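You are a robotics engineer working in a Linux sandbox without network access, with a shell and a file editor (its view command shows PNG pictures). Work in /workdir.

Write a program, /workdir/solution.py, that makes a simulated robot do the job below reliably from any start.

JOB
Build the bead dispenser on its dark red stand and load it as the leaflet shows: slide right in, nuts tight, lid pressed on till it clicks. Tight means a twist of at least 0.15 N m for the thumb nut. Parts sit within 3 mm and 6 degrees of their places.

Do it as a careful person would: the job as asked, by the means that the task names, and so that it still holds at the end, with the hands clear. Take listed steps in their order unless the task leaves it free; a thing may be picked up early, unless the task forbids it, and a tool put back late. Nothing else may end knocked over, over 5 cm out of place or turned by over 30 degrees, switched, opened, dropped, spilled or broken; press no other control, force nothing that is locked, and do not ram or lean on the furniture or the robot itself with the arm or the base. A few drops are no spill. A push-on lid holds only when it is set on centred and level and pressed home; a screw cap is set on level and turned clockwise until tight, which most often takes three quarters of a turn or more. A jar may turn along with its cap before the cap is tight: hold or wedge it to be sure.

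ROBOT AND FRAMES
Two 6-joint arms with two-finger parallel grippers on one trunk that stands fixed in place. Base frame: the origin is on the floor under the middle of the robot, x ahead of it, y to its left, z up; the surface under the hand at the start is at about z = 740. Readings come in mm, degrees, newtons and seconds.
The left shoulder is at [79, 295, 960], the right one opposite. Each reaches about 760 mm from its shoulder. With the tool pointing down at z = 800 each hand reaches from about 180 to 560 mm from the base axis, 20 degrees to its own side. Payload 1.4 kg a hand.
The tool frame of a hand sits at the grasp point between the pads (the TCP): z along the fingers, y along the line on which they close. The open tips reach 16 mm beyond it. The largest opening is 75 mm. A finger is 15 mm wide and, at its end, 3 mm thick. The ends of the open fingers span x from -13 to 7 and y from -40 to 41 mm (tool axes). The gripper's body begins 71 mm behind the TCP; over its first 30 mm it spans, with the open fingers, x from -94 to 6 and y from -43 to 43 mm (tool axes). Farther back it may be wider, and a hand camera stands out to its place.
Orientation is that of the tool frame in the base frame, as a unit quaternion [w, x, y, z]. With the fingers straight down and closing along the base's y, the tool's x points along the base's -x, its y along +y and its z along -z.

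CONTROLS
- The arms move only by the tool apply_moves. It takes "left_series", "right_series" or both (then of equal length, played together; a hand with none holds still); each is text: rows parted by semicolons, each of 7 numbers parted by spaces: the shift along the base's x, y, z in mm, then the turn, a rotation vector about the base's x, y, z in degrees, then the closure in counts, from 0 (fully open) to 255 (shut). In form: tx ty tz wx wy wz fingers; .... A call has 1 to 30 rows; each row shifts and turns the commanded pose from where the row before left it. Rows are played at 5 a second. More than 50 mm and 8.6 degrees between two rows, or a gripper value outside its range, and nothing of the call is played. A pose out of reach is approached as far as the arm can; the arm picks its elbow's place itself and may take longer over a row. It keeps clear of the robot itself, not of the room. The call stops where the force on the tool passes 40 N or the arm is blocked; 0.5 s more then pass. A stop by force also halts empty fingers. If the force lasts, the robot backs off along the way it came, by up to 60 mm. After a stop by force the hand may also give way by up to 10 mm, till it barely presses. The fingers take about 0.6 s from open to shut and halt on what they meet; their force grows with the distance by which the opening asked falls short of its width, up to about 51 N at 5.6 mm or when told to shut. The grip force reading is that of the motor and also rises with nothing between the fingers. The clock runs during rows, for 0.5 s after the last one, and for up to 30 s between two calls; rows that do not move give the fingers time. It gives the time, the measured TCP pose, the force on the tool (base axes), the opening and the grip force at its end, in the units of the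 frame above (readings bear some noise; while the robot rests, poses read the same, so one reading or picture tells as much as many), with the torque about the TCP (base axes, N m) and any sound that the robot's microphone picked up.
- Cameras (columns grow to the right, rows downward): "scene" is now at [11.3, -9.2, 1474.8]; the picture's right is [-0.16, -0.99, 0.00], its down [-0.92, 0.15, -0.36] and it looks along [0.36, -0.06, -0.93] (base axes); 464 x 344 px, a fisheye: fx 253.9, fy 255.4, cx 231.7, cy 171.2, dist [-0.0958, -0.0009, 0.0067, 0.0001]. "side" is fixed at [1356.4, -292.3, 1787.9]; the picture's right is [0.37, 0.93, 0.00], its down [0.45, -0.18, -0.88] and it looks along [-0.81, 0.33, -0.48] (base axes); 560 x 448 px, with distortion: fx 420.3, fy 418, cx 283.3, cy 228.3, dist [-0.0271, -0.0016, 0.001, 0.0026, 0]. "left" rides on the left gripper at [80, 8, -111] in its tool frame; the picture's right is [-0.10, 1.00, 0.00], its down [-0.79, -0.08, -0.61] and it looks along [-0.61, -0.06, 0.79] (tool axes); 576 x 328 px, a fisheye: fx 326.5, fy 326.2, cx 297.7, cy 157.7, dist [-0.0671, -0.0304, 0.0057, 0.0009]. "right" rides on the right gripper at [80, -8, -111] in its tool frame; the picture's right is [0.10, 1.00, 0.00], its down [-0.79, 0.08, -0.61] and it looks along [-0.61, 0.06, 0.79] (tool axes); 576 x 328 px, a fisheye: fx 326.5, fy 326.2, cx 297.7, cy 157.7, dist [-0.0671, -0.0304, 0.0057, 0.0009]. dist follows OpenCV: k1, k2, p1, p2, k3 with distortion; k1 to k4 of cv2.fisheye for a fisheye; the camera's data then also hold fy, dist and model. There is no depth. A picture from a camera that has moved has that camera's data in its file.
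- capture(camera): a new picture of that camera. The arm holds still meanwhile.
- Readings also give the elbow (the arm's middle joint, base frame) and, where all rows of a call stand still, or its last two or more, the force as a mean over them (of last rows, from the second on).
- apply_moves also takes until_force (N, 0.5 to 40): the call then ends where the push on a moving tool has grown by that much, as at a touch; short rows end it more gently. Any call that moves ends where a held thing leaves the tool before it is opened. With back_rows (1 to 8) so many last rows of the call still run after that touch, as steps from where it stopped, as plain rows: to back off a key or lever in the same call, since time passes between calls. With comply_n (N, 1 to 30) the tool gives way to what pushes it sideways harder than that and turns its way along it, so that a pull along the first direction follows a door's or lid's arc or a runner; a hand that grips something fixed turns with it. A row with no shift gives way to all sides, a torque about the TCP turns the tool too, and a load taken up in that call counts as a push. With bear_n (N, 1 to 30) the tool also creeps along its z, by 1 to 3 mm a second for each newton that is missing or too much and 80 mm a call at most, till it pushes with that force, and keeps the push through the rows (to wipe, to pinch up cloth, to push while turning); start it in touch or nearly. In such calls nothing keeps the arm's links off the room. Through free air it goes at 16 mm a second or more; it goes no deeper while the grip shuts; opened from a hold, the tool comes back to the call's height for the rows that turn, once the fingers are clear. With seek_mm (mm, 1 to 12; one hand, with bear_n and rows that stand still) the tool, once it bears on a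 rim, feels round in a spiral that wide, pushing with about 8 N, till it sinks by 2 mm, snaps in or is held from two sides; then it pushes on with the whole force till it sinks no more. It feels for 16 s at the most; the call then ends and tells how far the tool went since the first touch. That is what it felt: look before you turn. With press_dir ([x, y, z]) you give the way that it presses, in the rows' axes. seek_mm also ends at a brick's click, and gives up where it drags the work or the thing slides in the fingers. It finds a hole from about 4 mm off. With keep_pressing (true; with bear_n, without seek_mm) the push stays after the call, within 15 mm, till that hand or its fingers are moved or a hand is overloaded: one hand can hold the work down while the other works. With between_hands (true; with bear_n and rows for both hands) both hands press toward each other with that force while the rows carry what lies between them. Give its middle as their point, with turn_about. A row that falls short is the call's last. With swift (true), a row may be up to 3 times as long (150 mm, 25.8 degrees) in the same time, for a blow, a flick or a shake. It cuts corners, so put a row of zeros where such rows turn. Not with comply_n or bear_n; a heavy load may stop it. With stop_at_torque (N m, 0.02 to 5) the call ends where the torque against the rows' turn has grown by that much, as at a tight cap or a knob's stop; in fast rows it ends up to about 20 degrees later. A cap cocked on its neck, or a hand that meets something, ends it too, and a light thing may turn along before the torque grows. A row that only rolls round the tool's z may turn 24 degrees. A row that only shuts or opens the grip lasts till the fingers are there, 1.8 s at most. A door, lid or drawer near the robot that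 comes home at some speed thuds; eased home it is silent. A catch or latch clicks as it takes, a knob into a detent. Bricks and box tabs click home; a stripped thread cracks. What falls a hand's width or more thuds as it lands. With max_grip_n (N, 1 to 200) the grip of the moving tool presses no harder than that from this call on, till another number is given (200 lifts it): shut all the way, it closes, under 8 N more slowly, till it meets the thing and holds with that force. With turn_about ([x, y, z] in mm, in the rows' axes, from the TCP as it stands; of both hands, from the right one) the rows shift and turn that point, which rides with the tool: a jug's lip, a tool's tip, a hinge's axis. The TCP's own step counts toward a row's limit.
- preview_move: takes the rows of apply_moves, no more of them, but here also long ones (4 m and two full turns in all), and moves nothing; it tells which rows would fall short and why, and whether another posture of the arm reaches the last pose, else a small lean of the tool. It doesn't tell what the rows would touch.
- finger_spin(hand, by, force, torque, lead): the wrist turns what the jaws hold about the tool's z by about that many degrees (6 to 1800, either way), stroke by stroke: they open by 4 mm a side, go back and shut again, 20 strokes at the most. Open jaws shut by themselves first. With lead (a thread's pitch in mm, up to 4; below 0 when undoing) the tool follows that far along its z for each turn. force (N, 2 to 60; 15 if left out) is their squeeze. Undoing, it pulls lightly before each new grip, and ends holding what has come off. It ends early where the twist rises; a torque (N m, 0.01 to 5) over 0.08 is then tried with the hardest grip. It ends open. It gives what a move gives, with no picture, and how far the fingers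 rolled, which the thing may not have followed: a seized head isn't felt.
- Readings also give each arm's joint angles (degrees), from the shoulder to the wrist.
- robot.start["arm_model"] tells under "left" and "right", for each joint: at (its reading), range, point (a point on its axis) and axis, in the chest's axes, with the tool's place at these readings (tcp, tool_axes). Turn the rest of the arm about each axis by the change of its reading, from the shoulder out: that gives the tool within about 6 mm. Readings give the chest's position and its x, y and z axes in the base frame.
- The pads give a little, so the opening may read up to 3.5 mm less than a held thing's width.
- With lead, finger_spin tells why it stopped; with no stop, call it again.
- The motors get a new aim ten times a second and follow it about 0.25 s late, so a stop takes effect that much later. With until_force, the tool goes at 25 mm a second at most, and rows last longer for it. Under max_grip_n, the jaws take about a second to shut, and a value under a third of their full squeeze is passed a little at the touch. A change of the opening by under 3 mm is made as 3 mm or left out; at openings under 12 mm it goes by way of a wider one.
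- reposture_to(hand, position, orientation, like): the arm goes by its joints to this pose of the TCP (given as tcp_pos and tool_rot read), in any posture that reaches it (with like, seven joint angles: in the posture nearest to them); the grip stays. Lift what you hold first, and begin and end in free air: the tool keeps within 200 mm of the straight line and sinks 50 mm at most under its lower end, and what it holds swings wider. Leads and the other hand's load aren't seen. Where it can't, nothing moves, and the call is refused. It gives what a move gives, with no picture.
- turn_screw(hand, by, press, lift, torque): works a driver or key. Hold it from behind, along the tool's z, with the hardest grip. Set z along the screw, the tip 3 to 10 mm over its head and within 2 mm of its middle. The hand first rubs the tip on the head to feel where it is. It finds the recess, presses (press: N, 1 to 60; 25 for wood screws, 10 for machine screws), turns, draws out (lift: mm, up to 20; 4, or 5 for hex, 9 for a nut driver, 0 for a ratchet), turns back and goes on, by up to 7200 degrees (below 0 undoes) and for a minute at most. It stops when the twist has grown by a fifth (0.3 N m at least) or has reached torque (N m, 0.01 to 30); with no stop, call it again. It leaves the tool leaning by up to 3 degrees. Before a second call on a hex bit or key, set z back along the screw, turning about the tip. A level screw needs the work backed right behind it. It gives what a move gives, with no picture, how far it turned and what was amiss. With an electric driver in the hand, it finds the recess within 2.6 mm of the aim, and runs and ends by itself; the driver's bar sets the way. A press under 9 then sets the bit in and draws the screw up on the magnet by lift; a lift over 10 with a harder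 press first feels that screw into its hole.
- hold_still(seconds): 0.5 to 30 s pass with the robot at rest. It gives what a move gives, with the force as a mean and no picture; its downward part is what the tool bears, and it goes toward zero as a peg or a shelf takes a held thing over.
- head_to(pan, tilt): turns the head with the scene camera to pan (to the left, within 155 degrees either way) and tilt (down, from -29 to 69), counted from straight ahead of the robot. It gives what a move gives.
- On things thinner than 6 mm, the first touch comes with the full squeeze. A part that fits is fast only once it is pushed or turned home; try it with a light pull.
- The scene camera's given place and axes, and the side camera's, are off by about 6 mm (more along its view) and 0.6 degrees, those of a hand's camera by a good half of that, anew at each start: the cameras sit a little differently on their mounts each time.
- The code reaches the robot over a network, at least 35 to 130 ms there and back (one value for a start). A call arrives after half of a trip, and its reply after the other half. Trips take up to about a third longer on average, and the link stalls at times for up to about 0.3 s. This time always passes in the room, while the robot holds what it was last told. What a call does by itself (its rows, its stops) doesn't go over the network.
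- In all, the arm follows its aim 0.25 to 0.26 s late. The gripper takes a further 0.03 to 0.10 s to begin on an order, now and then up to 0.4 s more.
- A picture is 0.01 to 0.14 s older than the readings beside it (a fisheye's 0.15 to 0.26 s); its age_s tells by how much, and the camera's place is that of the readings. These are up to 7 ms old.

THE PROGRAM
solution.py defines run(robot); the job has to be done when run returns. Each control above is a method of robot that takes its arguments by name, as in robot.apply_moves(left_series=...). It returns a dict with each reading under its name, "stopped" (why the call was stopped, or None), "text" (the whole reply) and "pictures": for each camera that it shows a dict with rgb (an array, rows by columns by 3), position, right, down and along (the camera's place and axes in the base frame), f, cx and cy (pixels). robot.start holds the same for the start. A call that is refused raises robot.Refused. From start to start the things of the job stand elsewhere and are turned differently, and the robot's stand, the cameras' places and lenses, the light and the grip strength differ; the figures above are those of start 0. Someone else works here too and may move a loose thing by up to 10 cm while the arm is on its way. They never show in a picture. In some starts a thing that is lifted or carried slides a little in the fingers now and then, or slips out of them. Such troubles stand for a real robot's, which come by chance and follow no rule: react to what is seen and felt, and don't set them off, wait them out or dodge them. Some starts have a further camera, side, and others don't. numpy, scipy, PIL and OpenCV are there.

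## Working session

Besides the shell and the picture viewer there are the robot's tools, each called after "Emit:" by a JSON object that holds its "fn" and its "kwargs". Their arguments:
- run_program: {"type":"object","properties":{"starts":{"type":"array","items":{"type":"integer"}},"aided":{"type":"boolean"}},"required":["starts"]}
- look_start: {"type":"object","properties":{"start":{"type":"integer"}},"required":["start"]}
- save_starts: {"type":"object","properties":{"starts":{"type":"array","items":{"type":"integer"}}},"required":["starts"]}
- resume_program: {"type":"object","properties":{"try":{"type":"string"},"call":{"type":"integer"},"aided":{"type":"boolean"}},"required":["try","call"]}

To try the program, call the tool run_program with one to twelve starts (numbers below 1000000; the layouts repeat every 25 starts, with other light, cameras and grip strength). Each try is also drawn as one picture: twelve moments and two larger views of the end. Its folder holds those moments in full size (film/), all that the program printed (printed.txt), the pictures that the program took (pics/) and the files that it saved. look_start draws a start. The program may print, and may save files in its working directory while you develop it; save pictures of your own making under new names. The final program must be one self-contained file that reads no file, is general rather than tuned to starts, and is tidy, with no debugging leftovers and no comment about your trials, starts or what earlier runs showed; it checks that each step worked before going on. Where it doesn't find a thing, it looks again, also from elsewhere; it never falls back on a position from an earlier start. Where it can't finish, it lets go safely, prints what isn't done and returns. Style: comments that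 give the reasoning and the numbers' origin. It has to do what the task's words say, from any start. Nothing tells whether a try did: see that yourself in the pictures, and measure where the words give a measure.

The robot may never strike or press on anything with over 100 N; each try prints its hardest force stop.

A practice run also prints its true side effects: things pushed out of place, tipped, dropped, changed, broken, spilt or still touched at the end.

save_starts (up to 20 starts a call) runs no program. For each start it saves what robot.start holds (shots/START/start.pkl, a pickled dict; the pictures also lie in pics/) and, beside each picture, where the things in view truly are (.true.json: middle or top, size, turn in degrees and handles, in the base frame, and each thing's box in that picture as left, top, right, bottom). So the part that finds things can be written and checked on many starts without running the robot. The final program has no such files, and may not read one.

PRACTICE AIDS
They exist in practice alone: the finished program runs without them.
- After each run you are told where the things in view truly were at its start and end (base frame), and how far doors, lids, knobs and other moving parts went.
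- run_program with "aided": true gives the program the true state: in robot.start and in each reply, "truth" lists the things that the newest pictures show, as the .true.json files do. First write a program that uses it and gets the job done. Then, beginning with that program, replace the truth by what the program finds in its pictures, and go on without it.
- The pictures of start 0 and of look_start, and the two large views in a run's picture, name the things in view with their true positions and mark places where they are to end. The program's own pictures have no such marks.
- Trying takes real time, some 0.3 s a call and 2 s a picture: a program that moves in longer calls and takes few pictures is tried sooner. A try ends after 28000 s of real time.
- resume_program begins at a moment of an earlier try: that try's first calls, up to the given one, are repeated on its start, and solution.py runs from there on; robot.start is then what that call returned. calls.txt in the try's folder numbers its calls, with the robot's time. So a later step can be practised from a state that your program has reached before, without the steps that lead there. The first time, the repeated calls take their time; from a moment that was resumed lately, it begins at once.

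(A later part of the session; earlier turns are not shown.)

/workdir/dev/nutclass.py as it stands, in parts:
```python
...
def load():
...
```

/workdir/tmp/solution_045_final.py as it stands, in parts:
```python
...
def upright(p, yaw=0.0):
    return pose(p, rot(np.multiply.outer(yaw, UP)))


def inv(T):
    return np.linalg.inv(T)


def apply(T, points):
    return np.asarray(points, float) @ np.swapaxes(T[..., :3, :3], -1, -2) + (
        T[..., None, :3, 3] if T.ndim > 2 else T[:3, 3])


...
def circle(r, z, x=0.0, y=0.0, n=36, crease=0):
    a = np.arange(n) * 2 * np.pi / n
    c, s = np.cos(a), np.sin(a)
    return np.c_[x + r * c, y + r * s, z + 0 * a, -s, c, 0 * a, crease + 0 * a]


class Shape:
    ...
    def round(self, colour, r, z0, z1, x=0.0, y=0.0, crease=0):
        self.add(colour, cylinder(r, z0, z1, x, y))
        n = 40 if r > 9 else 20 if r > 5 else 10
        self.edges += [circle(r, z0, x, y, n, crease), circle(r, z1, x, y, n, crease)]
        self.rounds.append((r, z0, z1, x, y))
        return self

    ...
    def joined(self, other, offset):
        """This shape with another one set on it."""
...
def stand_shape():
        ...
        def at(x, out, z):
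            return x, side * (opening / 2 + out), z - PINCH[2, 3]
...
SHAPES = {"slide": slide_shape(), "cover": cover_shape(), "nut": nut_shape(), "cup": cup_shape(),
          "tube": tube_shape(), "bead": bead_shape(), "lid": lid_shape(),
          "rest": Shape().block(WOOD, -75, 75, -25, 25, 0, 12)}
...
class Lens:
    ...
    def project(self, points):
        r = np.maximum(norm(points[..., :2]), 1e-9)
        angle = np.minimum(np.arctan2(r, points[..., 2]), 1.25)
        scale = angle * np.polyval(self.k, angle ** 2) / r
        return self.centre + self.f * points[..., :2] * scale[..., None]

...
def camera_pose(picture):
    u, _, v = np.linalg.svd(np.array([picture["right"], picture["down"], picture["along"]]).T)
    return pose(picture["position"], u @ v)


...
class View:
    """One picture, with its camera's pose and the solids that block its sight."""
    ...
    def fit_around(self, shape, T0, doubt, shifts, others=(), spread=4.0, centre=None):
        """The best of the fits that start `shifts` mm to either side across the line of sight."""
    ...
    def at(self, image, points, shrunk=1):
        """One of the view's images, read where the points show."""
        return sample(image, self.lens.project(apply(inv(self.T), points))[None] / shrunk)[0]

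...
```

```bash
cd /workdir; for s in 124 99; do echo == $s; grep "off \[" runs/045_start$s/out.txt; sed -n '/STEP lid/,$p' runs/045_start$s/out.txt | grep -v " low " | cut -c1-200; done; python3 dev/brief.py runs/045_*
```

```text
== 124
left mount [-0.38 -2.9  -4.01 -0.02 -0.   -0.03] off [ 0.43  0.11  0.13  1.73  1.3  -1.85 -1.3  -6.14  0.09] #10
right mount [ 1.    0.3   0.29 -0.11 -0.01  0.05] off [-0.4   0.64  0.26  3.57  1.39 -0.53  2.46 -2.76 -1.17] #17
== 99
left mount [ 5.21  2.4  -1.78 -0.08  0.03  0.09] off [ 0.38  0.25  0.02  1.89  1.48 -2.06 13.65 -1.31  1.13] #10
right mount [ 1.07  0.93 -0.85  0.04 -0.02 -0.1 ] off [-0.85  0.62  0.33  3.34  1.18 -1.09 15.68  5.08 -0.54] #17
STEP lid 1133.4 #757
DRAW lid right (62, -45) 6.923123234548636 6.923123234548636 #757
  refit 0.8 0.8 53 [ 2.84 -8.43 -0.31 -0.29  0.03 -0.  ] #759
  refit 0.86 0.86 69 [-0.22  0.76 -0.58 -0.32 -0.13  0.  ] #761
  cand lid [(np.float64(0.75), array([ 688., -109.,  739.]), 0)] #780
ASIDE [382.     1.46 740.  ] #780
TAKE lid right 13.4 45 60 [ 687.96 -108.66  739.16] #780
  refit 0.85 0.85 72 [ 7.17 -5.61 -1.63 -0.21  0.12  0.  ] #782
  refit 0.85 0.85 72 [ 0.08  0.08 -0.42 -0.19  0.03  0.  ] #784
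  refit 0.92 0.92 70 [-0.05  0.71 -0.25 -0.2  -0.11  0.  ] #786
  refit 0.91 0.91 67 [-0.07  0.49  0.16 -0.12 -0.09  0.  ] #788
  closed 40.6 [ 0.71  0.36 -0.13] #789
   held 0.85 49 [-0.04 -0.01 -0.27 -0.22 -0.15  0.  ] anchor 0.0 0 #791
   held 0.8 49 [ 0.01  0.03  0.01  0.12 -0.05 -0.  ] anchor 0.79 221 #793
TAKE lid left 4.2 0 275 [384.32   3.75 740.  ] #797
  refit 0.78 0.78 88 [ 2.86  0.35  1.34 -0.05  0.06  0.  ] #800
  refit 0.76 0.76 88 [-0.22 -0.19 -0.33 -0.03  0.02 -0.  ] #802
  refit 0.72 0.72 83 [-0.2  -0.31 -0.24 -0.02  0.06 -0.  ] #805
  closed 40.8 [ 0.35  0.06 -0.08] #807
   held 0.84 57 [-0.28 -0.84  0.68  0.9   0.43 -0.  ] anchor 0.0 0 #809
  sight 118 [-46.08  38.42   0.     0.     0.     0.  ] #809
   held 0.76 56 [ 0.07 -0.04 -0.04  0.08  0.33  0.  ] anchor 0.7 349 #811
   held 0.72 55 [ 0.04  0.03 -0.06 -0.42 -0.25 -0.  ] anchor 0.61 384 #813
  mouth 0.79 50 [0.35 0.2  0.1 ] #813
   held 0.75 55 [-0.03 -0.06  0.08  0.65 -0.18  0.  ] anchor 0.61 375 #819
  line [ 1.45 -0.54  0.26  0.72 -0.14  0.09]  #819
   held 0.75 54 [ 0.03  0.01 -0.03  0.14 -0.04  0.  ] anchor 0.63 382 #822
  line [ 2.34 -0.69  1.05  0.37 -0.22  0.32]  #822
   held 0.78 55 [-0.02 -0.02 -0.03 -0.09  0.38  0.  ] anchor 0.6 379 #826
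  line [ 1.33 -1.07 -1.39  0.01  0.44 -0.14]  #826
  PECK [-0.01  0.01] at [0.52 0.75 1.38]  #832
  left lid 0.73 76 [ 0.77 -1.3   0.18 -0.27  0.61 -0.  ]  #840
Done: the dispenser is built and loaded. #840
cpu 46.350556989 #841
== runs/045_start124
slide: l5.0/25 peck1 c0.98 | cover: l0.2/0 peck1 c0.79 | nut 1: l4.7/0 g0.6 peck2 c0.91 T(l25) 6.1t,3h | nut 2: l4.8/10 g2.64 peck1 c0.84 T(l0) 6.1t,3h | catch cup: l7.8/35 peck1 c0.78 | tube: l5.0/25 peck1 c0.72 | bead 1: l6.5/35 c0.82 | bead 2: l8.1/35 c0.86 | bead 3: ASIDE r17.6/50 l2.9/0 c0.86 | count of the beads: pile0.0 pile0.12 pile0.0 pile0.24 pile0.0 pile0.0 l8.6/25 <bead: it isn't where it was> l8.8/25 <bead: the fingers didn't close on it> l9.1/-20 <bead: it isn't where it was> l12.2/25 <bead: the fingers didn't close on it> l12.8/25 <bead: the fingers didn't close on it> l8.7/30 <bead: the fingers didn't close on it> <Stopped (it went wrong six times). Not done: count of the beads, lid>
== runs/045_start146
slide: ASIDE l1.8/0 r1.8/0 <slide: it slipped out of the fingers> r1.8/0 peck1 c0.99 | cover: l4.4/0 peck1 c0.76 | nut 1: r8.6/30 g0.24 peck1 c0.76 T(r45) 6.1t,3h | nut 2: l2.8/0 g2.1 peck3 c0.82 T(l10) 6.1t,3h | catch cup: r6.0/-20 <cup: it isn't where it was> r6.0/-20 peck1 c0.87 | tube: r7.8/30 peck1 c0.69 | bead 1: l3.9/0 c0.53 | bead 2: r4.8/0 c0.7 | bead 3: r5.4/5 c0.65 | count of the beads: pile0.06 pile0.87 | lid: r9.2/35 F-0.2 peck1 F13.3 c0.88 <Done: the dispenser is built and loaded.>
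== runs/045_start147
slide: r5.0/25 peck1 c0.99 | cover: l5.0/20 peck1 c0.8 | nut 1: r8.6/30 g0.78 peck1 c0.74 T(r45) 6.1t,3h | nut 2: l4.0/0 g-0.26 peck1 c0.83 T(l10) 6.2t,3h | catch cup: l5.8/-15 peck1 c0.83 | tube: r7.8/30 wide peck1 c0.61 | bead 1: r4.8/0 c0.67 | bead 2: l5.5/5 c0.61 | bead 3: r6.8/0 c0.65 | count of the beads: pile0.92 | lid: r9.1/35 F1.3 peck1 F3.0 c0.83 <Done: the dispenser is built and loaded.>
== runs/045_start148
slide: l5.5/25 <slide: it isn't where it was> l5.5/25 peck1 c0.91 | cover: l3.6/0 peck1 c0.78 | nut 1: l8.6/30 g1.23 peck1 c0.79 T(l45) 6.1t,3h | nut 2: l2.8/0 g0.81 peck1 c0.83 T(l5) 6.2t,3h | catch cup: r5.2/-15 peck1 c0.83 | tube: l7.0/30 peck1 c0.64 | bead 1: l3.8/0 c0.84 | bead 2: l3.8/0 c0.88 | bead 3: r9.5/5 c0.62 | count of the beads: pile0.0 pile0.88 | lid: r10.4/40 F2.2 peck1 F10.7 c0.77 <Done: the dispenser is built and loaded.>
== runs/045_start34
slide: r10.6/50 peck1 c0.94 | cover: ASIDE r9.6/0 r12.4/50 peck7 c0.78 | nut 1: r2.8/0 g-0.73 peck4 c0.89 T(r10) 6.1t,3h | nut 2: r4.4/0 g-0.82 peck1 c0.7 T(r25) 6.1t,3h | catch cup: r5.0/-15 peck1 c0.82 | tube: r4.6/20 wide peck1 c0.73 | bead 1: r3.4/0 c0.71 | bead 2: r5.2/0 c0.7 | bead 3: r5.5/0 c0.7 | count of the beads: pile0.65 | lid: r6.6/25 <lid: it isn't where it was> r6.7/25 F6.3 peck1 F8.3 c0.75 <Done: the dispenser is built and loaded.>
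== runs/045_start99
slide: l5.1/25 peck1 c1.0 | cover: l0.2/0 peck1 c0.78 | nut 1: l4.6/0 g0.13 peck5 c0.9 T(l25) 6.1t,3h | nut 2: l4.8/10 g-0.67 peck3 c0.82 T(l0) 6.2t,3h | catch cup: l7.7/35 peck1 c0.75 | tube: l5.0/25 peck3 c0.72 | bead 1: l6.5/35 c0.8 | bead 2: l8.1/35 c0.8 | bead 3: ASIDE r18.2/50 l2.9/0 c0.8 | count of the beads: pile0.0 pile0.42 | lid: F3.4 ASIDE r13.4/45 l4.2/0 F5.3 peck1 F10.3 c0.73 <Done: the dispenser is built and loaded.>
```

```bash
cd /workdir; sed -n '/STEP count/,$p' runs/045_start124/out.txt | cut -c1-220; cat dev/replay.py | head -60
```

```text
STEP count of the beads 1080.5 #633
  PILE left 0 0.0 0.0 #635
  PILE right 0 0.12 0.0 #639
  PILE left 35 0.0 0.0 #643
  PILE right 35 0.24 0.0 #647
  PILE left -35 0.0 0.0 #651
  PILE right -35 0.0 0.0 #655
  cand bead [(np.float64(0.25), array([555., 142., 822.]), 1)] #662
  cand bead [(np.float64(0.25), array([555., 142., 822.]), 1)] #667
  cand bead [(np.float64(0.25), array([555., 142., 822.]), 1)] #673
  cand bead [(np.float64(0.45), array([553., 138., 824.]), 1)] #678
TAKE bead left 8.6 25 30 [552.84 138.14 824.13] #678
  refit 0.43 0.37 28 [ 4.32  7.24 -2.39  0.13  0.13 -0.  ] #681
  refit 0.38 0.21 26 [ 1.93 -1.57 -3.07  0.17  0.21 -0.  ] #683
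Looking again for the bead: it isn't where it was #685
  cand bead [(np.float64(0.37), array([552., 143., 826.]), 0), (np.float64(0.27), array([473., 144., 826.]), 1)] #690
  cand bead [(np.float64(0.37), array([552., 143., 826.]), 0), (np.float64(0.27), array([473., 144., 826.]), 1)] #696
  cand bead [(np.float64(0.37), array([552., 143., 826.]), 0), (np.float64(0.27), array([473., 144., 826.]), 1)] #702
  cand bead [(np.float64(0.43), array([553., 138., 824.]), 1), (np.float64(0.27), array([473., 144., 826.]), 1)] #707
  cand bead [(np.float64(0.43), array([553., 138., 824.]), 1), (np.float64(0.19), array([473., 144., 826.]), 1)] #713
  cand bead [(np.float64(0.43), array([553., 138., 824.]), 1), (np.float64(0.26), array([473., 144., 826.]), 1)] #718
  cand bead [(np.float64(0.44), array([553., 138., 824.]), 1), (np.float64(0.22), array([473., 144., 826.]), 1)] #722
TAKE bead left 8.8 25 330 [553.02 138.11 823.89] #722
  refit 0.67 0.67 21 [ 5.78  1.32 -7.45  0.31  0.67 -0.  ] #725
  refit 0.59 0.55 17 [-0.42 -0.15 -0.86  0.02 -0.04 -0.  ] #727
  refit 0.43 0.34 14 [-0.49  0.74  1.03 -0.09 -0.04  0.01] #729
  refit 0.42 0.3 16 [-0.27  1.    1.22 -0.11 -0.04  0.  ] #733
  closed 14.9 [ 0.96 -3.14  0.49] #734
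Looking again for the bead: the fingers didn't close on it #736
  cand bead [(np.float64(0.35), array([553., 143., 824.]), 2), (np.float64(0.26), array([472., 144., 826.]), 1)] #741
  cand bead [(np.float64(0.35), array([553., 143., 824.]), 2), (np.float64(0.26), array([472., 144., 826.]), 1)] #747
  cand bead [(np.float64(0.35), array([553., 143., 824.]), 2), (np.float64(0.26), array([472., 144., 826.]), 1)] #753
  cand bead [(np.float64(0.46), array([553., 138., 824.]), 1), (np.float64(0.26), array([472., 144., 826.]), 1)] #758
TAKE bead left 9.1 -20 270 [552.75 138.34 823.76] #758
  refit 0.34 0.19 36 [ 2.99  7.07 -4.11  0.58  0.25 -0.  ] #761
Looking again for the bead: it isn't where it was #763
  cand bead [(np.float64(0.32), array([553., 143., 824.]), 2), (np.float64(0.24), array([474., 144., 826.]), 1)] #768
  cand bead [(np.float64(0.32), array([553., 143., 824.]), 2), (np.float64(0.24), array([474., 144., 826.]), 1)] #774
  cand bead [(np.float64(0.32), array([553., 143., 824.]), 2), (np.float64(0.24), array([474., 144., 826.]), 1)] #779
  cand bead [(np.float64(0.42), array([553., 139., 824.]), 1), (np.float64(0.32), array([474., 144., 826.]), 1)] #785
  cand bead [(np.float64(0.42), array([553., 139., 824.]), 1), (np.float64(0.32), array([474., 144., 826.]), 1)] #791
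  cand bead [(np.float64(0.42), array([553., 139., 824.]), 1), (np.float64(0.25), array([474., 144., 826.]), 1)] #796
  cand bead [(np.float64(0.43), array([553., 139., 824.]), 1), (np.float64(0.2), array([474., 144., 826.]), 1)] #800
TAKE bead left 12.2 25 25 [553.09 138.91 823.57] #800
  refit 0.4 0.4 28 [ 1.25  7.97  1.02 -0.2  -0.67 -0.  ] #803
  refit 0.4 0.36 29 [ 1.49 -2.06 -1.34  0.22  0.16  0.  ] #805
  refit 0.43 0.4 28 [ 4.13 -1.68 -4.45  0.21  0.51 -0.01] #807
  refit 0.4 0.28 25 [ 0.68 -0.05 -0.35  0.01  0.04  0.02] #811
  closed 14.9 [ 0.21 -0.36  0.93] #812
Looking again for the bead: the fingers didn't close on it #814
  cand bead [(np.float64(0.32), array([553., 143., 824.]), 2), (np.float64(0.2), array([470., 143., 828.]), 0)] #819
  cand bead [(np.float64(0.32), array([553., 143., 824.]), 2), (np.float64(0.2), array([470., 143., 828.]), 0)] #825
  cand bead [(np.float64(0.32), array([553., 143., 824.]), 2), (np.float64(0.2), array([470., 143., 828.]), 0)] #831
  cand bead [(np.float64(0.46), array([553., 139., 824.]), 1), (np.float64(0.2), array([470., 143., 828.]), 0)] #836
TAKE bead left 12.8 25 330 [553.26 138.8  823.67] #836
  refit 0.62 0.62 21 [ 5.67  2.64 -3.88 -0.11 -0.35 -0.  ] #838
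  refit 0.54 0.54 26 [-0.2  -2.36 -2.95  0.25 -0.03  0.  ] #840
  refit 0.2 0.18 26 [-0.77  2.43  2.96 -0.27 -0.08 -0.  ] #842
  refit 0.47 0.23 22 [-0.18  0.53  0.77 -0.07 -0.02 -0.  ] #847
  closed 14.9 [ 0.49 -1.56  1.49] #848
Looking again for the bead: the fingers didn't close on it #850
  cand bead [(np.float64(0.4), array([552., 143., 826.]), 0), (np.float64(0.27), array([472., 144., 827.]), 0)] #855
  cand bead [(np.float64(0.4), array([552., 143., 826.]), 0), (np.float64(0.27), array([472., 144., 827.]), 0)] #861
  cand bead [(np.float64(0.4), array([552., 143., 826.]), 0), (np.float64(0.27), array([472., 144., 827.]), 0)] #866
  cand bead [(np.float64(0.4), array([552., 143., 826.]), 0), (np.float64(0.34), array([472., 144., 827.]), 0)] #872
  cand bead [(np.float64(0.4), array([552., 143., 826.]), 0), (np.float64(0.34), array([472., 144., 827.]), 0)] #877
  cand bead [(np.float64(0.4), array([552., 143., 826.]), 0), (np.float64(0.26), array([472., 144., 827.]), 0)] #883
  cand bead [(np.float64(0.41), array([552., 143., 826.]), 0), (np.float64(0.22), array([472., 144., 827.]), 0)] #887
TAKE bead left 8.7 30 80 [552.02 142.87 825.73] #887
  refit 0.37 0.37 28 [ 2.18  0.77  0.15 -0.08  0.23 -0.  ] #890
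  refit 0.22 0.22 27 [ 2.2   2.09 -2.6  -0.22  0.3   0.07] #892
  refit 0.17 0.1 27 [ 1.66  1.63 -1.79 -0.16  0.2   0.04] #896
  closed 14.6 [ 0.42 -0.05 -0.43] #898
Looking again for the bead: the fingers didn't close on it #900
  cand bead [(np.float64(0.39), array([552., 143., 826.]), 0), (np.float64(0.26), array([474., 143., 825.]), 1)] #905
  cand bead [(np.float64(0.39), array([552., 143., 826.]), 0), (np.float64(0.26), array([474., 143., 825.]), 1)] #911
  cand bead [(np.float64(0.39), array([552., 143., 826.]), 0), (np.float64(0.26), array([474., 143., 825.]), 1)] #917
  cand bead [(np.float64(0.48), array([554., 139., 824.]), 1), (np.float64(0.26), array([474., 143., 825.]), 1)] #922
Stopped (it went wrong six times). Not done: count of the beads, lid #922
cpu 82.539366199 #923
import os; os.environ["OPENBLAS_NUM_THREADS"]="1"
"""replay.py RUN [--src FILE] : re-runs a logged try offline; collects views with their fits in VIEWS."""
import sys,pickle,types,io,contextlib,os,numpy as np,cv2
np.set_printoptions(precision=2,suppress=True,linewidth=170)
def unpack(r):
    r=dict(r)
    if 'pictures' in r: r['pictures']={k:dict(p,rgb=cv2.imdecode(np.frombuffer(p['rgb'],np.uint8),1)) for k,p in r['pictures'].items()}
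    return r
class End(BaseException): pass
class Fake:
    class Refused(Exception): pass
    def __init__(s,log): s.L=[e for e in log if e[0]!='note']; s.start=unpack(s.L[0][2]); s.i=0
    def __getattr__(s,name):
        def call(**kw):
            s.i+=1
            if s.i>=len(s.L): raise End('log ends')
            n,k,r=s.L[s.i]
            if n!=name: raise End(f'diverged at call {s.i}: {name} vs {n}')
            if isinstance(r,tuple): raise s.Refused(r[1])
            return unpack(r)
        return call
def replay(run,src=None,quiet=True,upto=None):
    m=types.ModuleType('sol'); exec(compile(open(src or run+'/solution.py').read(),'sol','exec'),m.__dict__)
    fake=Fake(pickle.load(open(run+'/log.pkl','rb')))
    if upto: fake.L=fake.L[:upto+1]
    m.time=types.SimpleNamespace(sleep=lambda t:0,time=__import__('time').time,process_time=__import__('time').process_time)
    rec={}; init=m.View.__init__; fit=m.View.fit; cur=[None]
    def init2(s,picture,*a,**k): init(s,picture,*a,**k); s.call=fake.i; rec[fake.i]=dict(picture=picture,fits=[],T=s.T,hand=s.hand,opening=s.opening)
    def fit2(s,shape,T0,doubt,others=(),*a,**k):
        f=fit(s,shape,T0,doubt,others,*a,**k); rec[s.call]['fits'].append((shape,T0,f,list(others),s.T,s.hand)); return f
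    m.View.__init__=init2; m.View.fit=fit2; cwd=os.getcwd(); os.chdir('/tmp')
    try:
        with contextlib.redirect_stdout(io.StringIO() if quiet else sys.stdout): m.run(fake)
    except End as e: print(e)
    os.chdir(cwd); m.View.__init__=init; m.View.fit=fit
    return m,rec,fake
def overlay(m,r,call,s=1.5,minscore=0.0):
    v=m.View(r['picture'],r['T'],r['hand'],r['opening']); im=cv2.resize(r['picture']['rgb'][...,::-1],None,fx=s,fy=s,interpolation=cv2.INTER_CUBIC).copy()
    last={}
    for e in r['fits']:
        k=(id(e[0]),tuple(np.round(e[2].T[:2,3]/25))) if e[0].ball or len(e[0].solids)<4 else id(e[0])
        if k not in last or e[2].score*e[2].count**.5>=.95*last[k][2].score*last[k][2].count**.5: last[k]=e
    txt=str(call)
    for n,(shape,T0,f,others,T,hand) in enumerate(last.values()):
        if f.score<minscore: continue
        v.T,v.hand=T,hand; E,_=v.visible_edges(shape,f.T,getattr(v,'blockers',getattr(v,'surroundings',0))(others)); col=[(0,255,0),(255,255,0),(0,0,255),(255,0,255),(0,160,255)][n%5]
        if len(E):
            for u in v.in_picture(E,f.T)[0]: cv2.circle(im,tuple(np.round((u+.5)*s-.5).astype(int)),1,col,-1)
        txt+=f' | {f.score:.2f}/{f.count}'
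    if r['hand'] is not None: im=cv2.rotate(im,cv2.ROTATE_180).copy()
    cv2.putText(im,txt,(3,14),0,.45,(0,0,0),3);cv2.putText(im,txt,(3,14),0,.45,(0,255,255),1); return im
def grid(ims,cols,out='/workdir/tmp/m.png'):
    h=max(i.shape[0] for i in ims);w=max(i.shape[1] for i in ims);rows=(len(ims)+cols-1)//cols
    M=np.zeros((rows*h,cols*w,3),np.uint8)
    for k,i in enumerate(ims): r,c=divmod(k,cols);M[r*h:r*h+i.shape[0],c*w:c*w+i.shape[1]]=i
    cv2.imwrite(out,M)
if __name__=='__main__':
    # replay.py run scale cols idx,idx,... (indices into the list of pictures; a:b ranges)
    T=sys.argv[4].split(","); m,rec,f=replay(sys.argv[1],upto=max(int(t[1:]) for t in T)+1 if all(t[0]=="c" for t in T) else None); calls=sorted(rec); pick=[]
    for t in sys.argv[4].split(','):
```

```bash
cd /workdir; python3 dev/replay.py runs/045_start124 1 2 c635,c639,c643,c647,c651,c655,c681,c733 2>&1 | tail -3
```

```text
log ends
```

View /workdir/tmp/m.png

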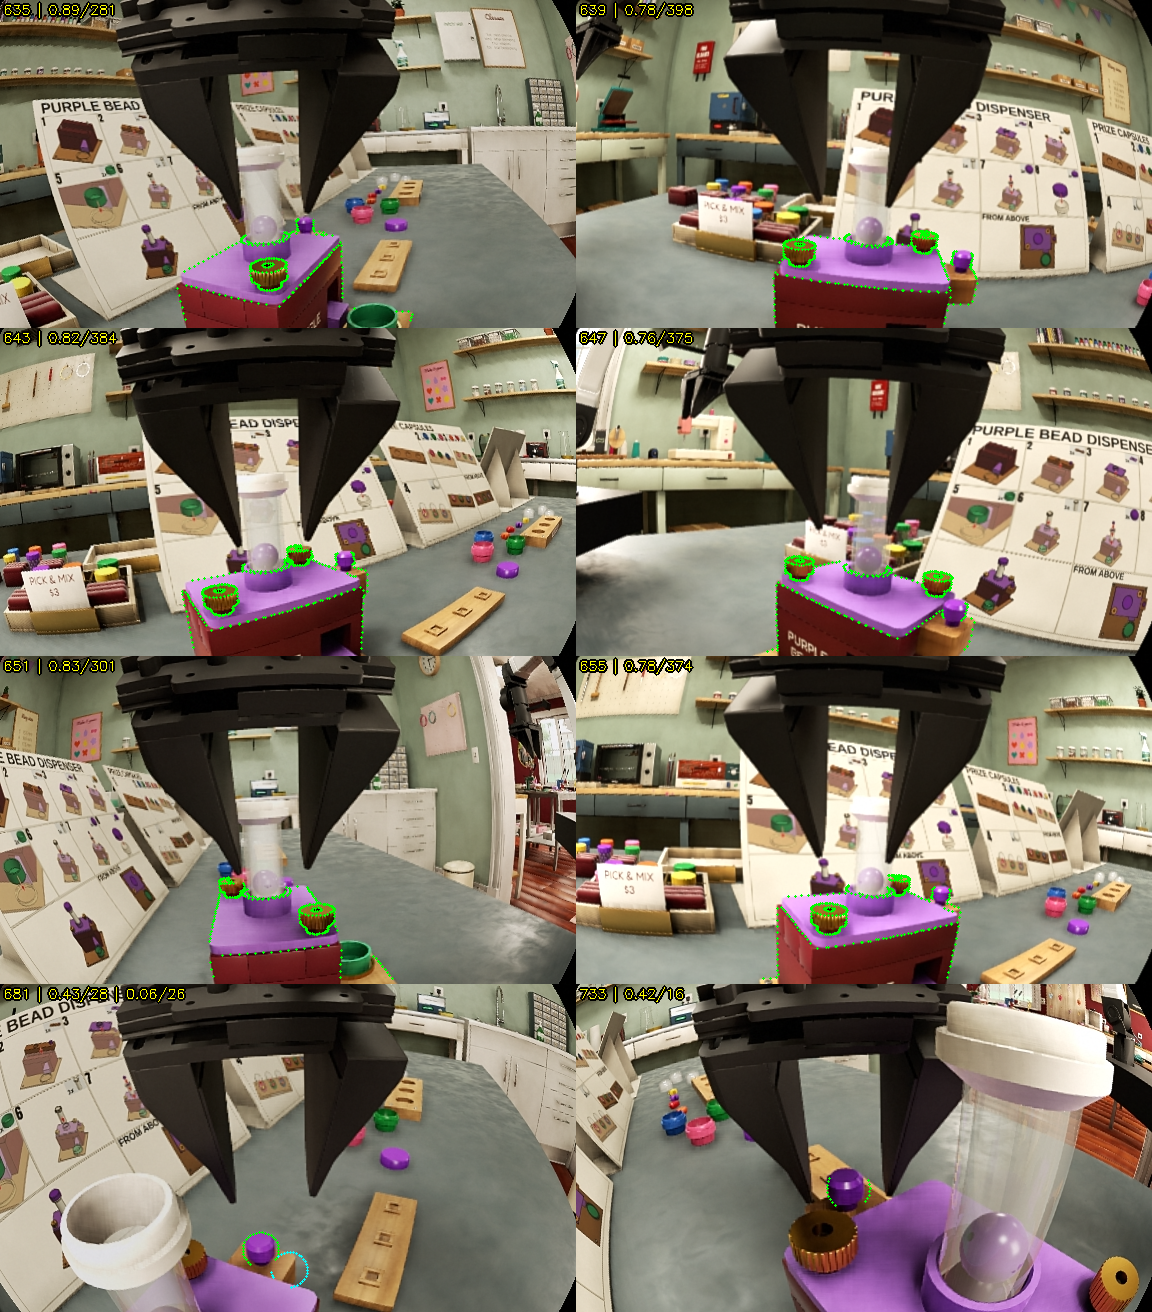

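```bash
cd /workdir; sed -n '/^class View/,/def expected/p' src/c_vision.py; grep -l PILE runs/*/out.txt | while read f; do d=$(dirname $f); [ -f $d/log.pkl ] && echo -n "$(basename $d):$(grep PILE $f | awk '{printf "%s/%s,",$4,$5}') "; done
```

```text
class View:
    """One picture, with its camera's pose and the solids that block its sight."""

    # Brightness, red against green and blue against yellow. Colour counts for
    # more than brightness, so that shadows make weaker edges than things do.
    MIX = np.array([[0.33, 0.33, 0.33], [0.9, -0.9, 0], [-0.45, -0.45, 0.9]], np.float32)

    def __init__(self, picture, T, hand=None, opening=0.0):
        self.lens, self.T, self.hand, self.opening = Lens(picture), T, hand, opening
        rgb = cv2.GaussianBlur(picture["rgb"].astype(np.float32) / 255, (0, 0), 0.6)
        self.mixed = rgb @ self.MIX.T
        hue, saturation, value = cv2.split(cv2.cvtColor(rgb, cv2.COLOR_RGB2HSV))
        self.vivid = saturation * value / (value + 0.04)

        def tint(middle, half, pale, full):
            return ramp(np.abs(wrap(hue - middle)), half + 10, half) * ramp(self.vivid, pale, full)

        # How much each pixel looks like each colour. Hues hold under any light;
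        # glare only makes things paler. White and clear things have no map.
        self.looks = np.zeros((HAND + 1,) + hue.shape, np.float32)
        self.looks[RED] = tint(351, 13, 0.2, 0.42)
        self.looks[WOOD] = tint(38, 16, 0.12, 0.32)
        self.looks[BRASS] = tint(42, 12, 0.3, 0.5)
        self.looks[PURPLE] = tint(278, 24, 0.08, 0.26)
        # The catch cup's green has a hue near 150, that of the capsule cups near 130.
        self.looks[GREEN] = tint(150, 30, 0.2, 0.42) * ramp(hue, 122, 146)
        self.looks[DARK] = -np.log(self.mixed[..., 0] + 0.05) / 0.8

    def move_to(self, T):
        """Takes T as the camera's pose; the hand goes along."""
        if self.hand is not None:
            self.hand = T @ inv(self.T) @ self.hand
        self.T = T

    def surroundings(self, others=()):
        """Solids in camera axes, and colours, of the hand and of (shape, pose) pairs."""
        solids, colours = [np.zeros((0, FACETS + 2, 4))], []
        if self.hand is not None:
            solids.append(hand_solids(self.opening) @ inv(self.hand) @ self.T)
            colours += [HAND] * len(solids[-1])
        for shape, T in others:
            local = inv(T) @ self.T
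            _, own, own_colours = shape.seen_from(local[:3, 3])
            solids.append(own @ local)
            colours += own_colours
        return np.concatenate(solids), colours

    def scene(self, shape, T, around):
        """A shape's edges (own frame); all solids (camera axes), its own first;
        their colours, with that of the void at the end; and which are its own."""
        local = inv(T) @ self.T
        edges, solids, colours = shape.seen_from(local[:3, 3])
        own = np.arange(len(colours) + len(around[1]) + 1) < len(colours)
        colours = np.array(colours + around[1] + [NOTHING])
        return edges, np.concatenate([solids @ local, around[0]]), colours, own

    def in_picture(self, edges, T):
        """Pixels and pixel normals of edge samples."""
        local = inv(self.T) @ T
        uv = self.lens.project(apply(local, edges[:, :3]))
        along = self.lens.project(apply(local, edges[:, :3] + 0.5 * edges[:, 3:6])) - uv
        return uv, along[:, ::-1] * [1, -1] / (norm(along)[:, None] + 1e-9)

    def visible_edges(self, shape, T, around):
        """The edge samples in sight, and the colours due on their two sides."""
        edges, solids, colours, own = self.scene(shape, T, around)
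        points = apply(inv(self.T) @ T, edges[:, :3])
        keep = self.lens.shows(points)
        edges, points = edges[keep], points[keep]
        uv, normal = self.in_picture(edges, T)
        rays = self.lens.rays(np.concatenate([uv - 0.6 * normal, uv + 0.6 * normal]))
        hit, distance = (a.reshape(2, -1) for a in first_hits(rays, solids))
        sides, covered = colours[hit], distance < norm(points) - 2.5
        # In sight: one side at least lies open, and nothing else is in front on either.
        keep = ~covered.all(0) & ~(covered & ~own[hit]).any(0) & (sides != HAND).all(0)
        keep &= (sides[0] != sides[1]) | (edges[:, 6] > 0)
        return edges[keep], sides[:, keep]

    def hidden(self, shape, T, others):
        """Whether loose parts hide much of a shape's outline; `others` starts with the stand."""
        seen, whole = (len(self.visible_edges(shape, T, self.surroundings(some))[0])
                       for some in (others, others[:1]))
        return seen < 0.65 * whole

    def find_edges(self, uv, normal, sides, spread):
        """Offset along its normal, in pixels, of the likeliest edge; and its weight."""
        reach = np.ceil(2.5 * spread + 3)
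        steps = np.arange(-reach, reach + 0.1, 0.5)
        grid = uv[:, None] + steps[:, None] * normal[:, None]
        along = 1.2 * (normal[:, ::-1] * [1, -1])[:, None]
        profile = sum(sample(self.mixed, grid + k * along, cv2.INTER_CUBIC) for k in (-1, 0, 1)) / 3
        strength = norm(profile[:, 6:-2] - profile[:, 2:-6])
        strength /= 0.7 * profile[..., 0].mean(1, keepdims=True) + 0.15
        # An edge is likelier where the expected colours lie on the expected sides.
        agree = np.zeros_like(strength)
        for colour in set(sides.ravel()) - {NOTHING, WHITE, CLEAR, BRASS}:
            look = sample(self.looks[colour], grid)
            sign = (sides[1] == colour).astype(float) - (sides[0] == colour)
            agree += sign[:, None] * (look[:, 8:] - look[:, :-8])
        plain = (sides[0] == sides[1]) | np.isin(sides, (WHITE, CLEAR, BRASS)).any(0)
        agree = np.clip(2 * agree + np.where(plain, 0.7, 0.25)[:, None], 0, 1)
        steps, inner = steps[5:-5], strength[:, 1:-1]
        peak = (inner >= strength[:, :-2]) & (inner > strength[:, 2:])
        merit = peak * ramp(inner, 0.02, 0.4) ** 0.5 * agree[:, 1:-1] * np.exp(-0.5 * (steps / spread) ** 2)
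        i, j = np.arange(len(uv)), merit.argmax(1)
        a, b, c = strength[i, j], strength[i, j + 1], strength[i, j + 2]
        weight = ramp(b, 0.03, 0.12) * agree[i, j + 1] * (merit[i, j] > 0)
        offset = steps[j] + 0.25 * (a - c) / np.minimum(a - 2 * b + c, -1e-6)
        return np.where(weight > 0, offset, 0), weight

    def fit(self, shape, T0, doubt, others=(), spread=4.0, centre=None):
        """Fits a shape's outline, starting at the pose T0.

        `doubt` gives the standard deviations of T0 along and about the base
        axes (turning about `centre`), or its covariance; `spread` is the likely
        error in pixels.
        """
        centre = T0[:3, 3] if centre is None else centre
        prior = np.linalg.inv(doubt if np.ndim(doubt) > 1 else np.diag(np.square(doubt)))
        around, x, T = self.surroundings(others), np.zeros(6), T0
        spreads = [s for s in (16, 11, 8, 5.5, 4, 3, 2) if s <= spread] + [1.5, 1.2, 1.0]
        for k, s in enumerate(spreads):
            if k % 3 == 0 or k == len(spreads) - 1:
                edges, sides = self.visible_edges(shape, T, around)
            if len(edges) < 8:
                return Fit(T0)
            uv, normal = self.in_picture(edges, T)
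            offset, weight = self.find_edges(uv, normal, sides, s)
            points, to_camera = apply(T, edges[:, :3]), inv(self.T)
            moves = [np.broadcast_to(a, points.shape) for a in np.eye(3)]
            moves += [np.cross(np.radians(a), points - centre - x[:3]) for a in np.eye(3)]
            J = np.stack([((self.lens.project(apply(to_camera, points + 0.01 * m)) - uv) * normal).sum(1)
                          for m in moves], 1) / 0.01
            step = np.zeros(6)
            for width in (2, 0.5, 0.5, 0.5, 0.5):
                # Cauchy weights let stray edges fade; a sample is good to about s pixels.
                w = weight / (1 + ((offset - J @ step) / (width * s)) ** 2) / s ** 2
                H = J.T @ (J * w[:, None]) + prior
                step = np.linalg.solve(H, J.T @ (w * offset) - prior @ x)
            x = x + step
            T = twist(x, centre) @ T0
        score = (weight * (np.abs(offset - J @ step) < 0.9)).mean()
        return Fit(T, score, len(edges), np.linalg.inv(H))

    def fit_around(self, shape, T0, doubt, shifts, others=(), spread=4.0, centre=None):
        """The best of the fits that start `shifts` mm to either side across the line of sight."""
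        best = Fit(T0)
        for a, b in sorted(itertools.product(shifts, shifts), key=norm):
            start = shifted(T0, self.T[:3, :2] @ [a, b])
            found = self.fit(shape, start, doubt, others, spread, centre)
            if found.score * found.count ** 0.5 > 1.03 * best.score * best.count ** 0.5:
                best = found
            if best.score > 0.8:
                break
        return best

    def colour_match(self, shape, T, colour, others=()):
        """How much the shape's visible area looks like `colour`, how much the band
        around it does, and which share of the area is in sight."""
        edges, solids, colours, own = self.scene(shape, T, self.surroundings(others))
        uv = self.lens.project(apply(inv(self.T) @ T, edges[:, :3]))
        low, high = uv.min(0), uv.max(0)
        pad = 0.12 * (high - low).max() + 2
        grid = np.stack(np.meshgrid(*np.linspace(low - pad, high + pad, 26).T), -1)
        rays = self.lens.rays(grid.reshape(-1, 2))
        alone = first_hits(rays, solids[own[:-1]])[0]
        hit, shown = first_hits(rays, solids)[0], self.lens.shows(rays, 1)
        look = sample(self.looks[colour], grid).ravel()
        inside = shown & own[hit] & (colours[hit] == colour)
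        outside = shown & (alone < 0) & ~np.isin(colours[hit], (colour, HAND))
        return (look[inside].sum() / max(inside.sum(), 1), look[outside].sum() / max(outside.sum(), 1),
                inside.sum() / max((colours[alone] == colour).sum(), 1))

    def expected(self, others):
015_start17:0.0/0.0,0.98/0.0, 016_start14:0.86/0.0, 016_start27:0.0/0.0,0.39/0.0, 016_start3:0.65/0.0, 016_start42:0.8/0.0, 016_start5:0.75/0.0, 018_start0:0.99/0.0, 018_start16:0.14/0.0,0.3/0.0, 018_start3:0.6/0.0, 018_start42:0.78/0.0, 018_start7:0.47/0.0, 018_start9:0.62/0.0, 020_start0:0.97/0.0, 020_start10:0.13/0.0,0.7/0.0, 020_start15:0.37/0.0, 020_start18:0.86/0.0, 020_start7:0.64/0.0, 024_start1:0.44/0.0, 024_start11:0.57/0.0, 024_start12:0.54/0.0, 024_start4:0.94/0.0, 024_start6:0.17/0.0,0.71/0.0, 024_start8:0.76/0.0, 026_start38:0.72/0.0, 026_start44:0.54/0.0, 026_start50:0.77/0.0, 026_start55:0.79/0.0, 026_start57:0.37/0.0, 026_start64:0.98/0.0, 027_start52:0.69/0.0, 027_start53:0.81/0.0, 027_start60:0.55/0.0, 027_start63:0.52/0.0, 027_start65:1.0/0.0, 028_start66:0.04/0.0,0.71/0.0, 028_start67:0.7/0.0, 028_start68:0.97/0.0, 028_start77:0.23/0.0,0.21/0.0,0.4/0.0, 028_start78:0.85/0.0, 028_start84:0.99/0.0, 032_start106:0.85/0.0, 032_start109:0.84/0.0, 032_start110:0.81/0.0, 032_start111:0.98/0.0, 032_start112:0.37/0.0, 033_start108:0.3/0.0, 033_start113:0.79/0.0, 033_start114:0.76/0.0, 033_start115:0.6/0.0, 033_start116:0.7/0.0, 033_start133:0.82/0.0, 034_start113:0.78/0.0, 034_start117:0.77/0.0, 034_start118:1.0/0.0, 034_start119:0.31/0.0, 034_start127:0.73/0.0, 034_start128:0.9/0.0, 035_start125:0.81/0.0, 035_start126:0.27/0.0,0.19/0.0,0.6/0.0, 035_start129:0.6/0.0, 035_start130:0.48/0.0, 035_start138:0.28/0.0,0.99/0.0, 035_start143:0.54/0.0, 036_start152:0.78/0.0, 036_start153:0.36/0.0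, 036_start156:0.17/0.0,0.77/0.0, 036_start157:0.48/0.0, 036_start159:0.78/0.0, 036_start168:0.61/0.0, 045_start124:0.0/0.0,0.12/0.0,0.0/0.0,0.24/0.0,0.0/0.0,0.0/0.0, 045_start146:0.06/0.0,0.87/0.0, 045_start147:0.92/0.0, 045_start148:0.0/0.0,0.88/0.0, 045_start34:0.65/0.0, 045_start99:0.0/0.0,0.42/0.0, 
```

```bash
cd /workdir; cat > dev/pile.py <<'EOF'
import os; os.environ["OPENBLAS_NUM_THREADS"]="1"
import sys,pickle,glob,json,re,types,numpy as np,cv2
m=types.ModuleType('sol'); exec(compile(open('/workdir/tmp/solution_045_final.py').read(),'sol','exec'),m.__dict__)
TS=json.load(open('/workdir/tmp/true_stands.json'))
shape=m.stand_shape().joined(m.SHAPES['slide'],[17,0,60]).joined(m.SHAPES['cover'],[0,0,81.7])
for x,y in m.STUDS: shape=shape.joined(m.SHAPES['nut'],[x,y,87.7])
out=[]
for f in sorted(glob.glob('/workdir/runs/'+sys.argv[1]+'/out.txt')):
    d=os.path.dirname(f); txt=open(f).read()
    hits=re.findall(r'PILE (\w+) (\S+) (\S+) (\S+).* #(\d+)',txt)
    if not hits or not os.path.exists(d+'/log.pkl'): continue
    st=re.findall(r'stand \S+ \(array\(\[(.*?)\]\), np.float64\((.*?)\)',txt)[-1]
    p=[float(v) for v in st[0].split(',')]; t=min(TS,key=lambda t:np.hypot(t[0]-p[0],t[1]-p[1]))
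    S=m.upright([*t[:2],740],t[2]) if np.hypot(t[0]-p[0],t[1]-p[1])<22 else m.upright([*p[:2],740],float(st[1]))
    L=pickle.load(open(d+'/log.pkl','rb'))
    b3=int(re.findall(r'STEP bead 3.*#(\d+)',txt)[0])
    for side,turn,a,b,i in hits:
        r=L[int(i)][2]; pic=dict(r['pictures'][side]); pic['rgb']=cv2.imdecode(np.frombuffer(pic['rgb'],np.uint8),1)
        v=m.View(pic,m.camera_pose(pic))
        fit=v.fit_around(shape,S,[12,12,8,3,3,4],(-16,0,16),(),11)
        v.T=S@m.inv(fit.T)@v.T
        out.append(dict(run=os.path.basename(d),side=side,turn=turn,old=float(a),pic=pic,T=v.T,S=S,score=fit.score,neg=int(i)<=b3))
    print(d,len(hits),[round(o['score'],2) for o in out[-len(hits):]],flush=True)
pickle.dump(out,open(sys.argv[2],'wb'))
EOF
(python3 dev/pile.py '0[12]*' tmp/pile_a.pkl > /tmp/a.txt & python3 dev/pile.py '0[34]*' tmp/pile_b.pkl > /tmp/b.txt; wait); tail -3 /tmp/a.txt /tmp/b.txt; sed -n '/def expected/,$p' src/c_vision.py
```

```text
    def expected(self, others):
        """The colour that known things give every fourth pixel; HAND also beyond the lens's rim."""
        solids, colours = self.surroundings(others)
        rays = self.lens.coarse_rays()
        hit = np.array([first_hits(row, solids)[0] for row in rays])
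        return np.where(self.lens.shows(rays, 1), np.array(colours + [NOTHING])[hit], HAND)

    def at(self, image, points, shrunk=1):
        """One of the view's images, read where the points show."""
        return sample(image, self.lens.project(apply(inv(self.T), points))[None] / shrunk)[0]

    def on_level(self, uv, z):
        """Where the pixels' rays meet the level z."""
        rays = self.lens.rays(np.asarray(uv, float)) @ self.T[:3, :3].T
        return self.T[:3, 3] + rays * ((z - self.T[2, 3]) / np.minimum(rays[..., 2:], -1e-3))tail: option used in invalid context -- 3
```

```bash
cd /workdir; cat > /tmp/p2.py <<'EOF'
import pickle,types,numpy as np,cv2
np.set_printoptions(precision=2,suppress=True,linewidth=170)
m=types.ModuleType('sol'); exec(compile(open('/workdir/tmp/solution_045_final.py').read(),'sol','exec'),m.__dict__)
D=pickle.load(open('/workdir/tmp/pile_a.pkl','rb'))+pickle.load(open('/workdir/tmp/pile_b.pkl','rb'))
rows=[];ims=[]
for o in D:
    if o['score']<0.6: continue
    v=m.View(o['pic'],o['T']); top=m.apply(o['S'],[0,0,60+5*9.7+3])
    rgb=cv2.GaussianBlur(o['pic']['rgb'].astype(np.float32)/255,(0,0),.6)
    def col(z): return v.at(rgb,top+m.circle(3,z,n=8)[:,:3]).mean(0)
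    def lack(c): return 1-2*c[1]/(c[0]+c[2])
    def blue(c): return 1-c[1]/c[2]
    c=[col(z) for z in (0,18,30,42)]
    rows.append([o['old']]+[lack(x) for x in c]+[blue(x) for x in c])
    uv=v.lens.project(m.apply(m.inv(v.T),top+[0,0,15])); x,y=np.round(uv).astype(int)
    im=cv2.copyMakeBorder(o['pic']['rgb'],60,60,60,60,0)[y+60-50:y+60+50,x+60-30:x+60+30][::-1,::-1,::-1]
    im=cv2.resize(im,None,fx=1.3,fy=1.3); cv2.putText(im,'%.2f'%(rows[-1][1]-rows[-1][3]),(2,12),0,.45,(0,0,0),3);cv2.putText(im,'%.2f'%(rows[-1][1]-rows[-1][3]),(2,12),0,.45,(0,255,255),1); ims.append(im)
R=np.array(rows); print(len(R),len(D))
q=[0,2,10,50,90,98,100]
for n,x in (('lack0',R[:,1]),('lack18',R[:,2]),('lack30',R[:,3]),('lack42',R[:,4]),('0-30',R[:,1]-R[:,3]),('0-18',R[:,1]-R[:,2]),('18-30',R[:,2]-R[:,3]),('30-42',R[:,3]-R[:,4]),('blue0-30',R[:,5]-R[:,7]),('blue18-30',R[:,6]-R[:,7]),('blue30-42',R[:,7]-R[:,8])):
    print(n,np.round(np.percentile(x,q),3).tolist())
k=np.argsort(R[:,1]-R[:,3])[:42]; ims=[ims[i] for i in k]
cv2.imwrite('/workdir/tmp/m.png',np.vstack([np.hstack(ims[i:i+14]) for i in range(0,42,14)]))
EOF
python3 /tmp/p2.py
```

```text
72 80
lack0 [0.052, 0.067, 0.114, 0.175, 0.228, 0.26, 0.282]
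lack18 [-0.047, -0.043, -0.031, -0.009, 0.022, 0.039, 0.081]
lack30 [-0.063, -0.048, -0.032, -0.015, 0.006, 0.025, 0.028]
lack42 [0.021, 0.023, 0.043, 0.114, 0.165, 0.195, 0.203]
0-30 [0.053, 0.083, 0.128, 0.194, 0.254, 0.274, 0.287]
0-18 [0.053, 0.086, 0.127, 0.186, 0.242, 0.269, 0.309]
18-30 [-0.023, -0.021, -0.015, 0.0, 0.045, 0.067, 0.103]
30-42 [-0.23, -0.207, -0.182, -0.129, -0.05, -0.031, -0.03]
blue0-30 [0.07, 0.111, 0.168, 0.251, 0.363, 0.375, 0.459]
blue18-30 [-0.021, -0.013, -0.005, 0.007, 0.042, 0.054, 0.243]
blue30-42 [-0.327, -0.32, -0.238, -0.151, -0.046, -0.028, -0.02]
```

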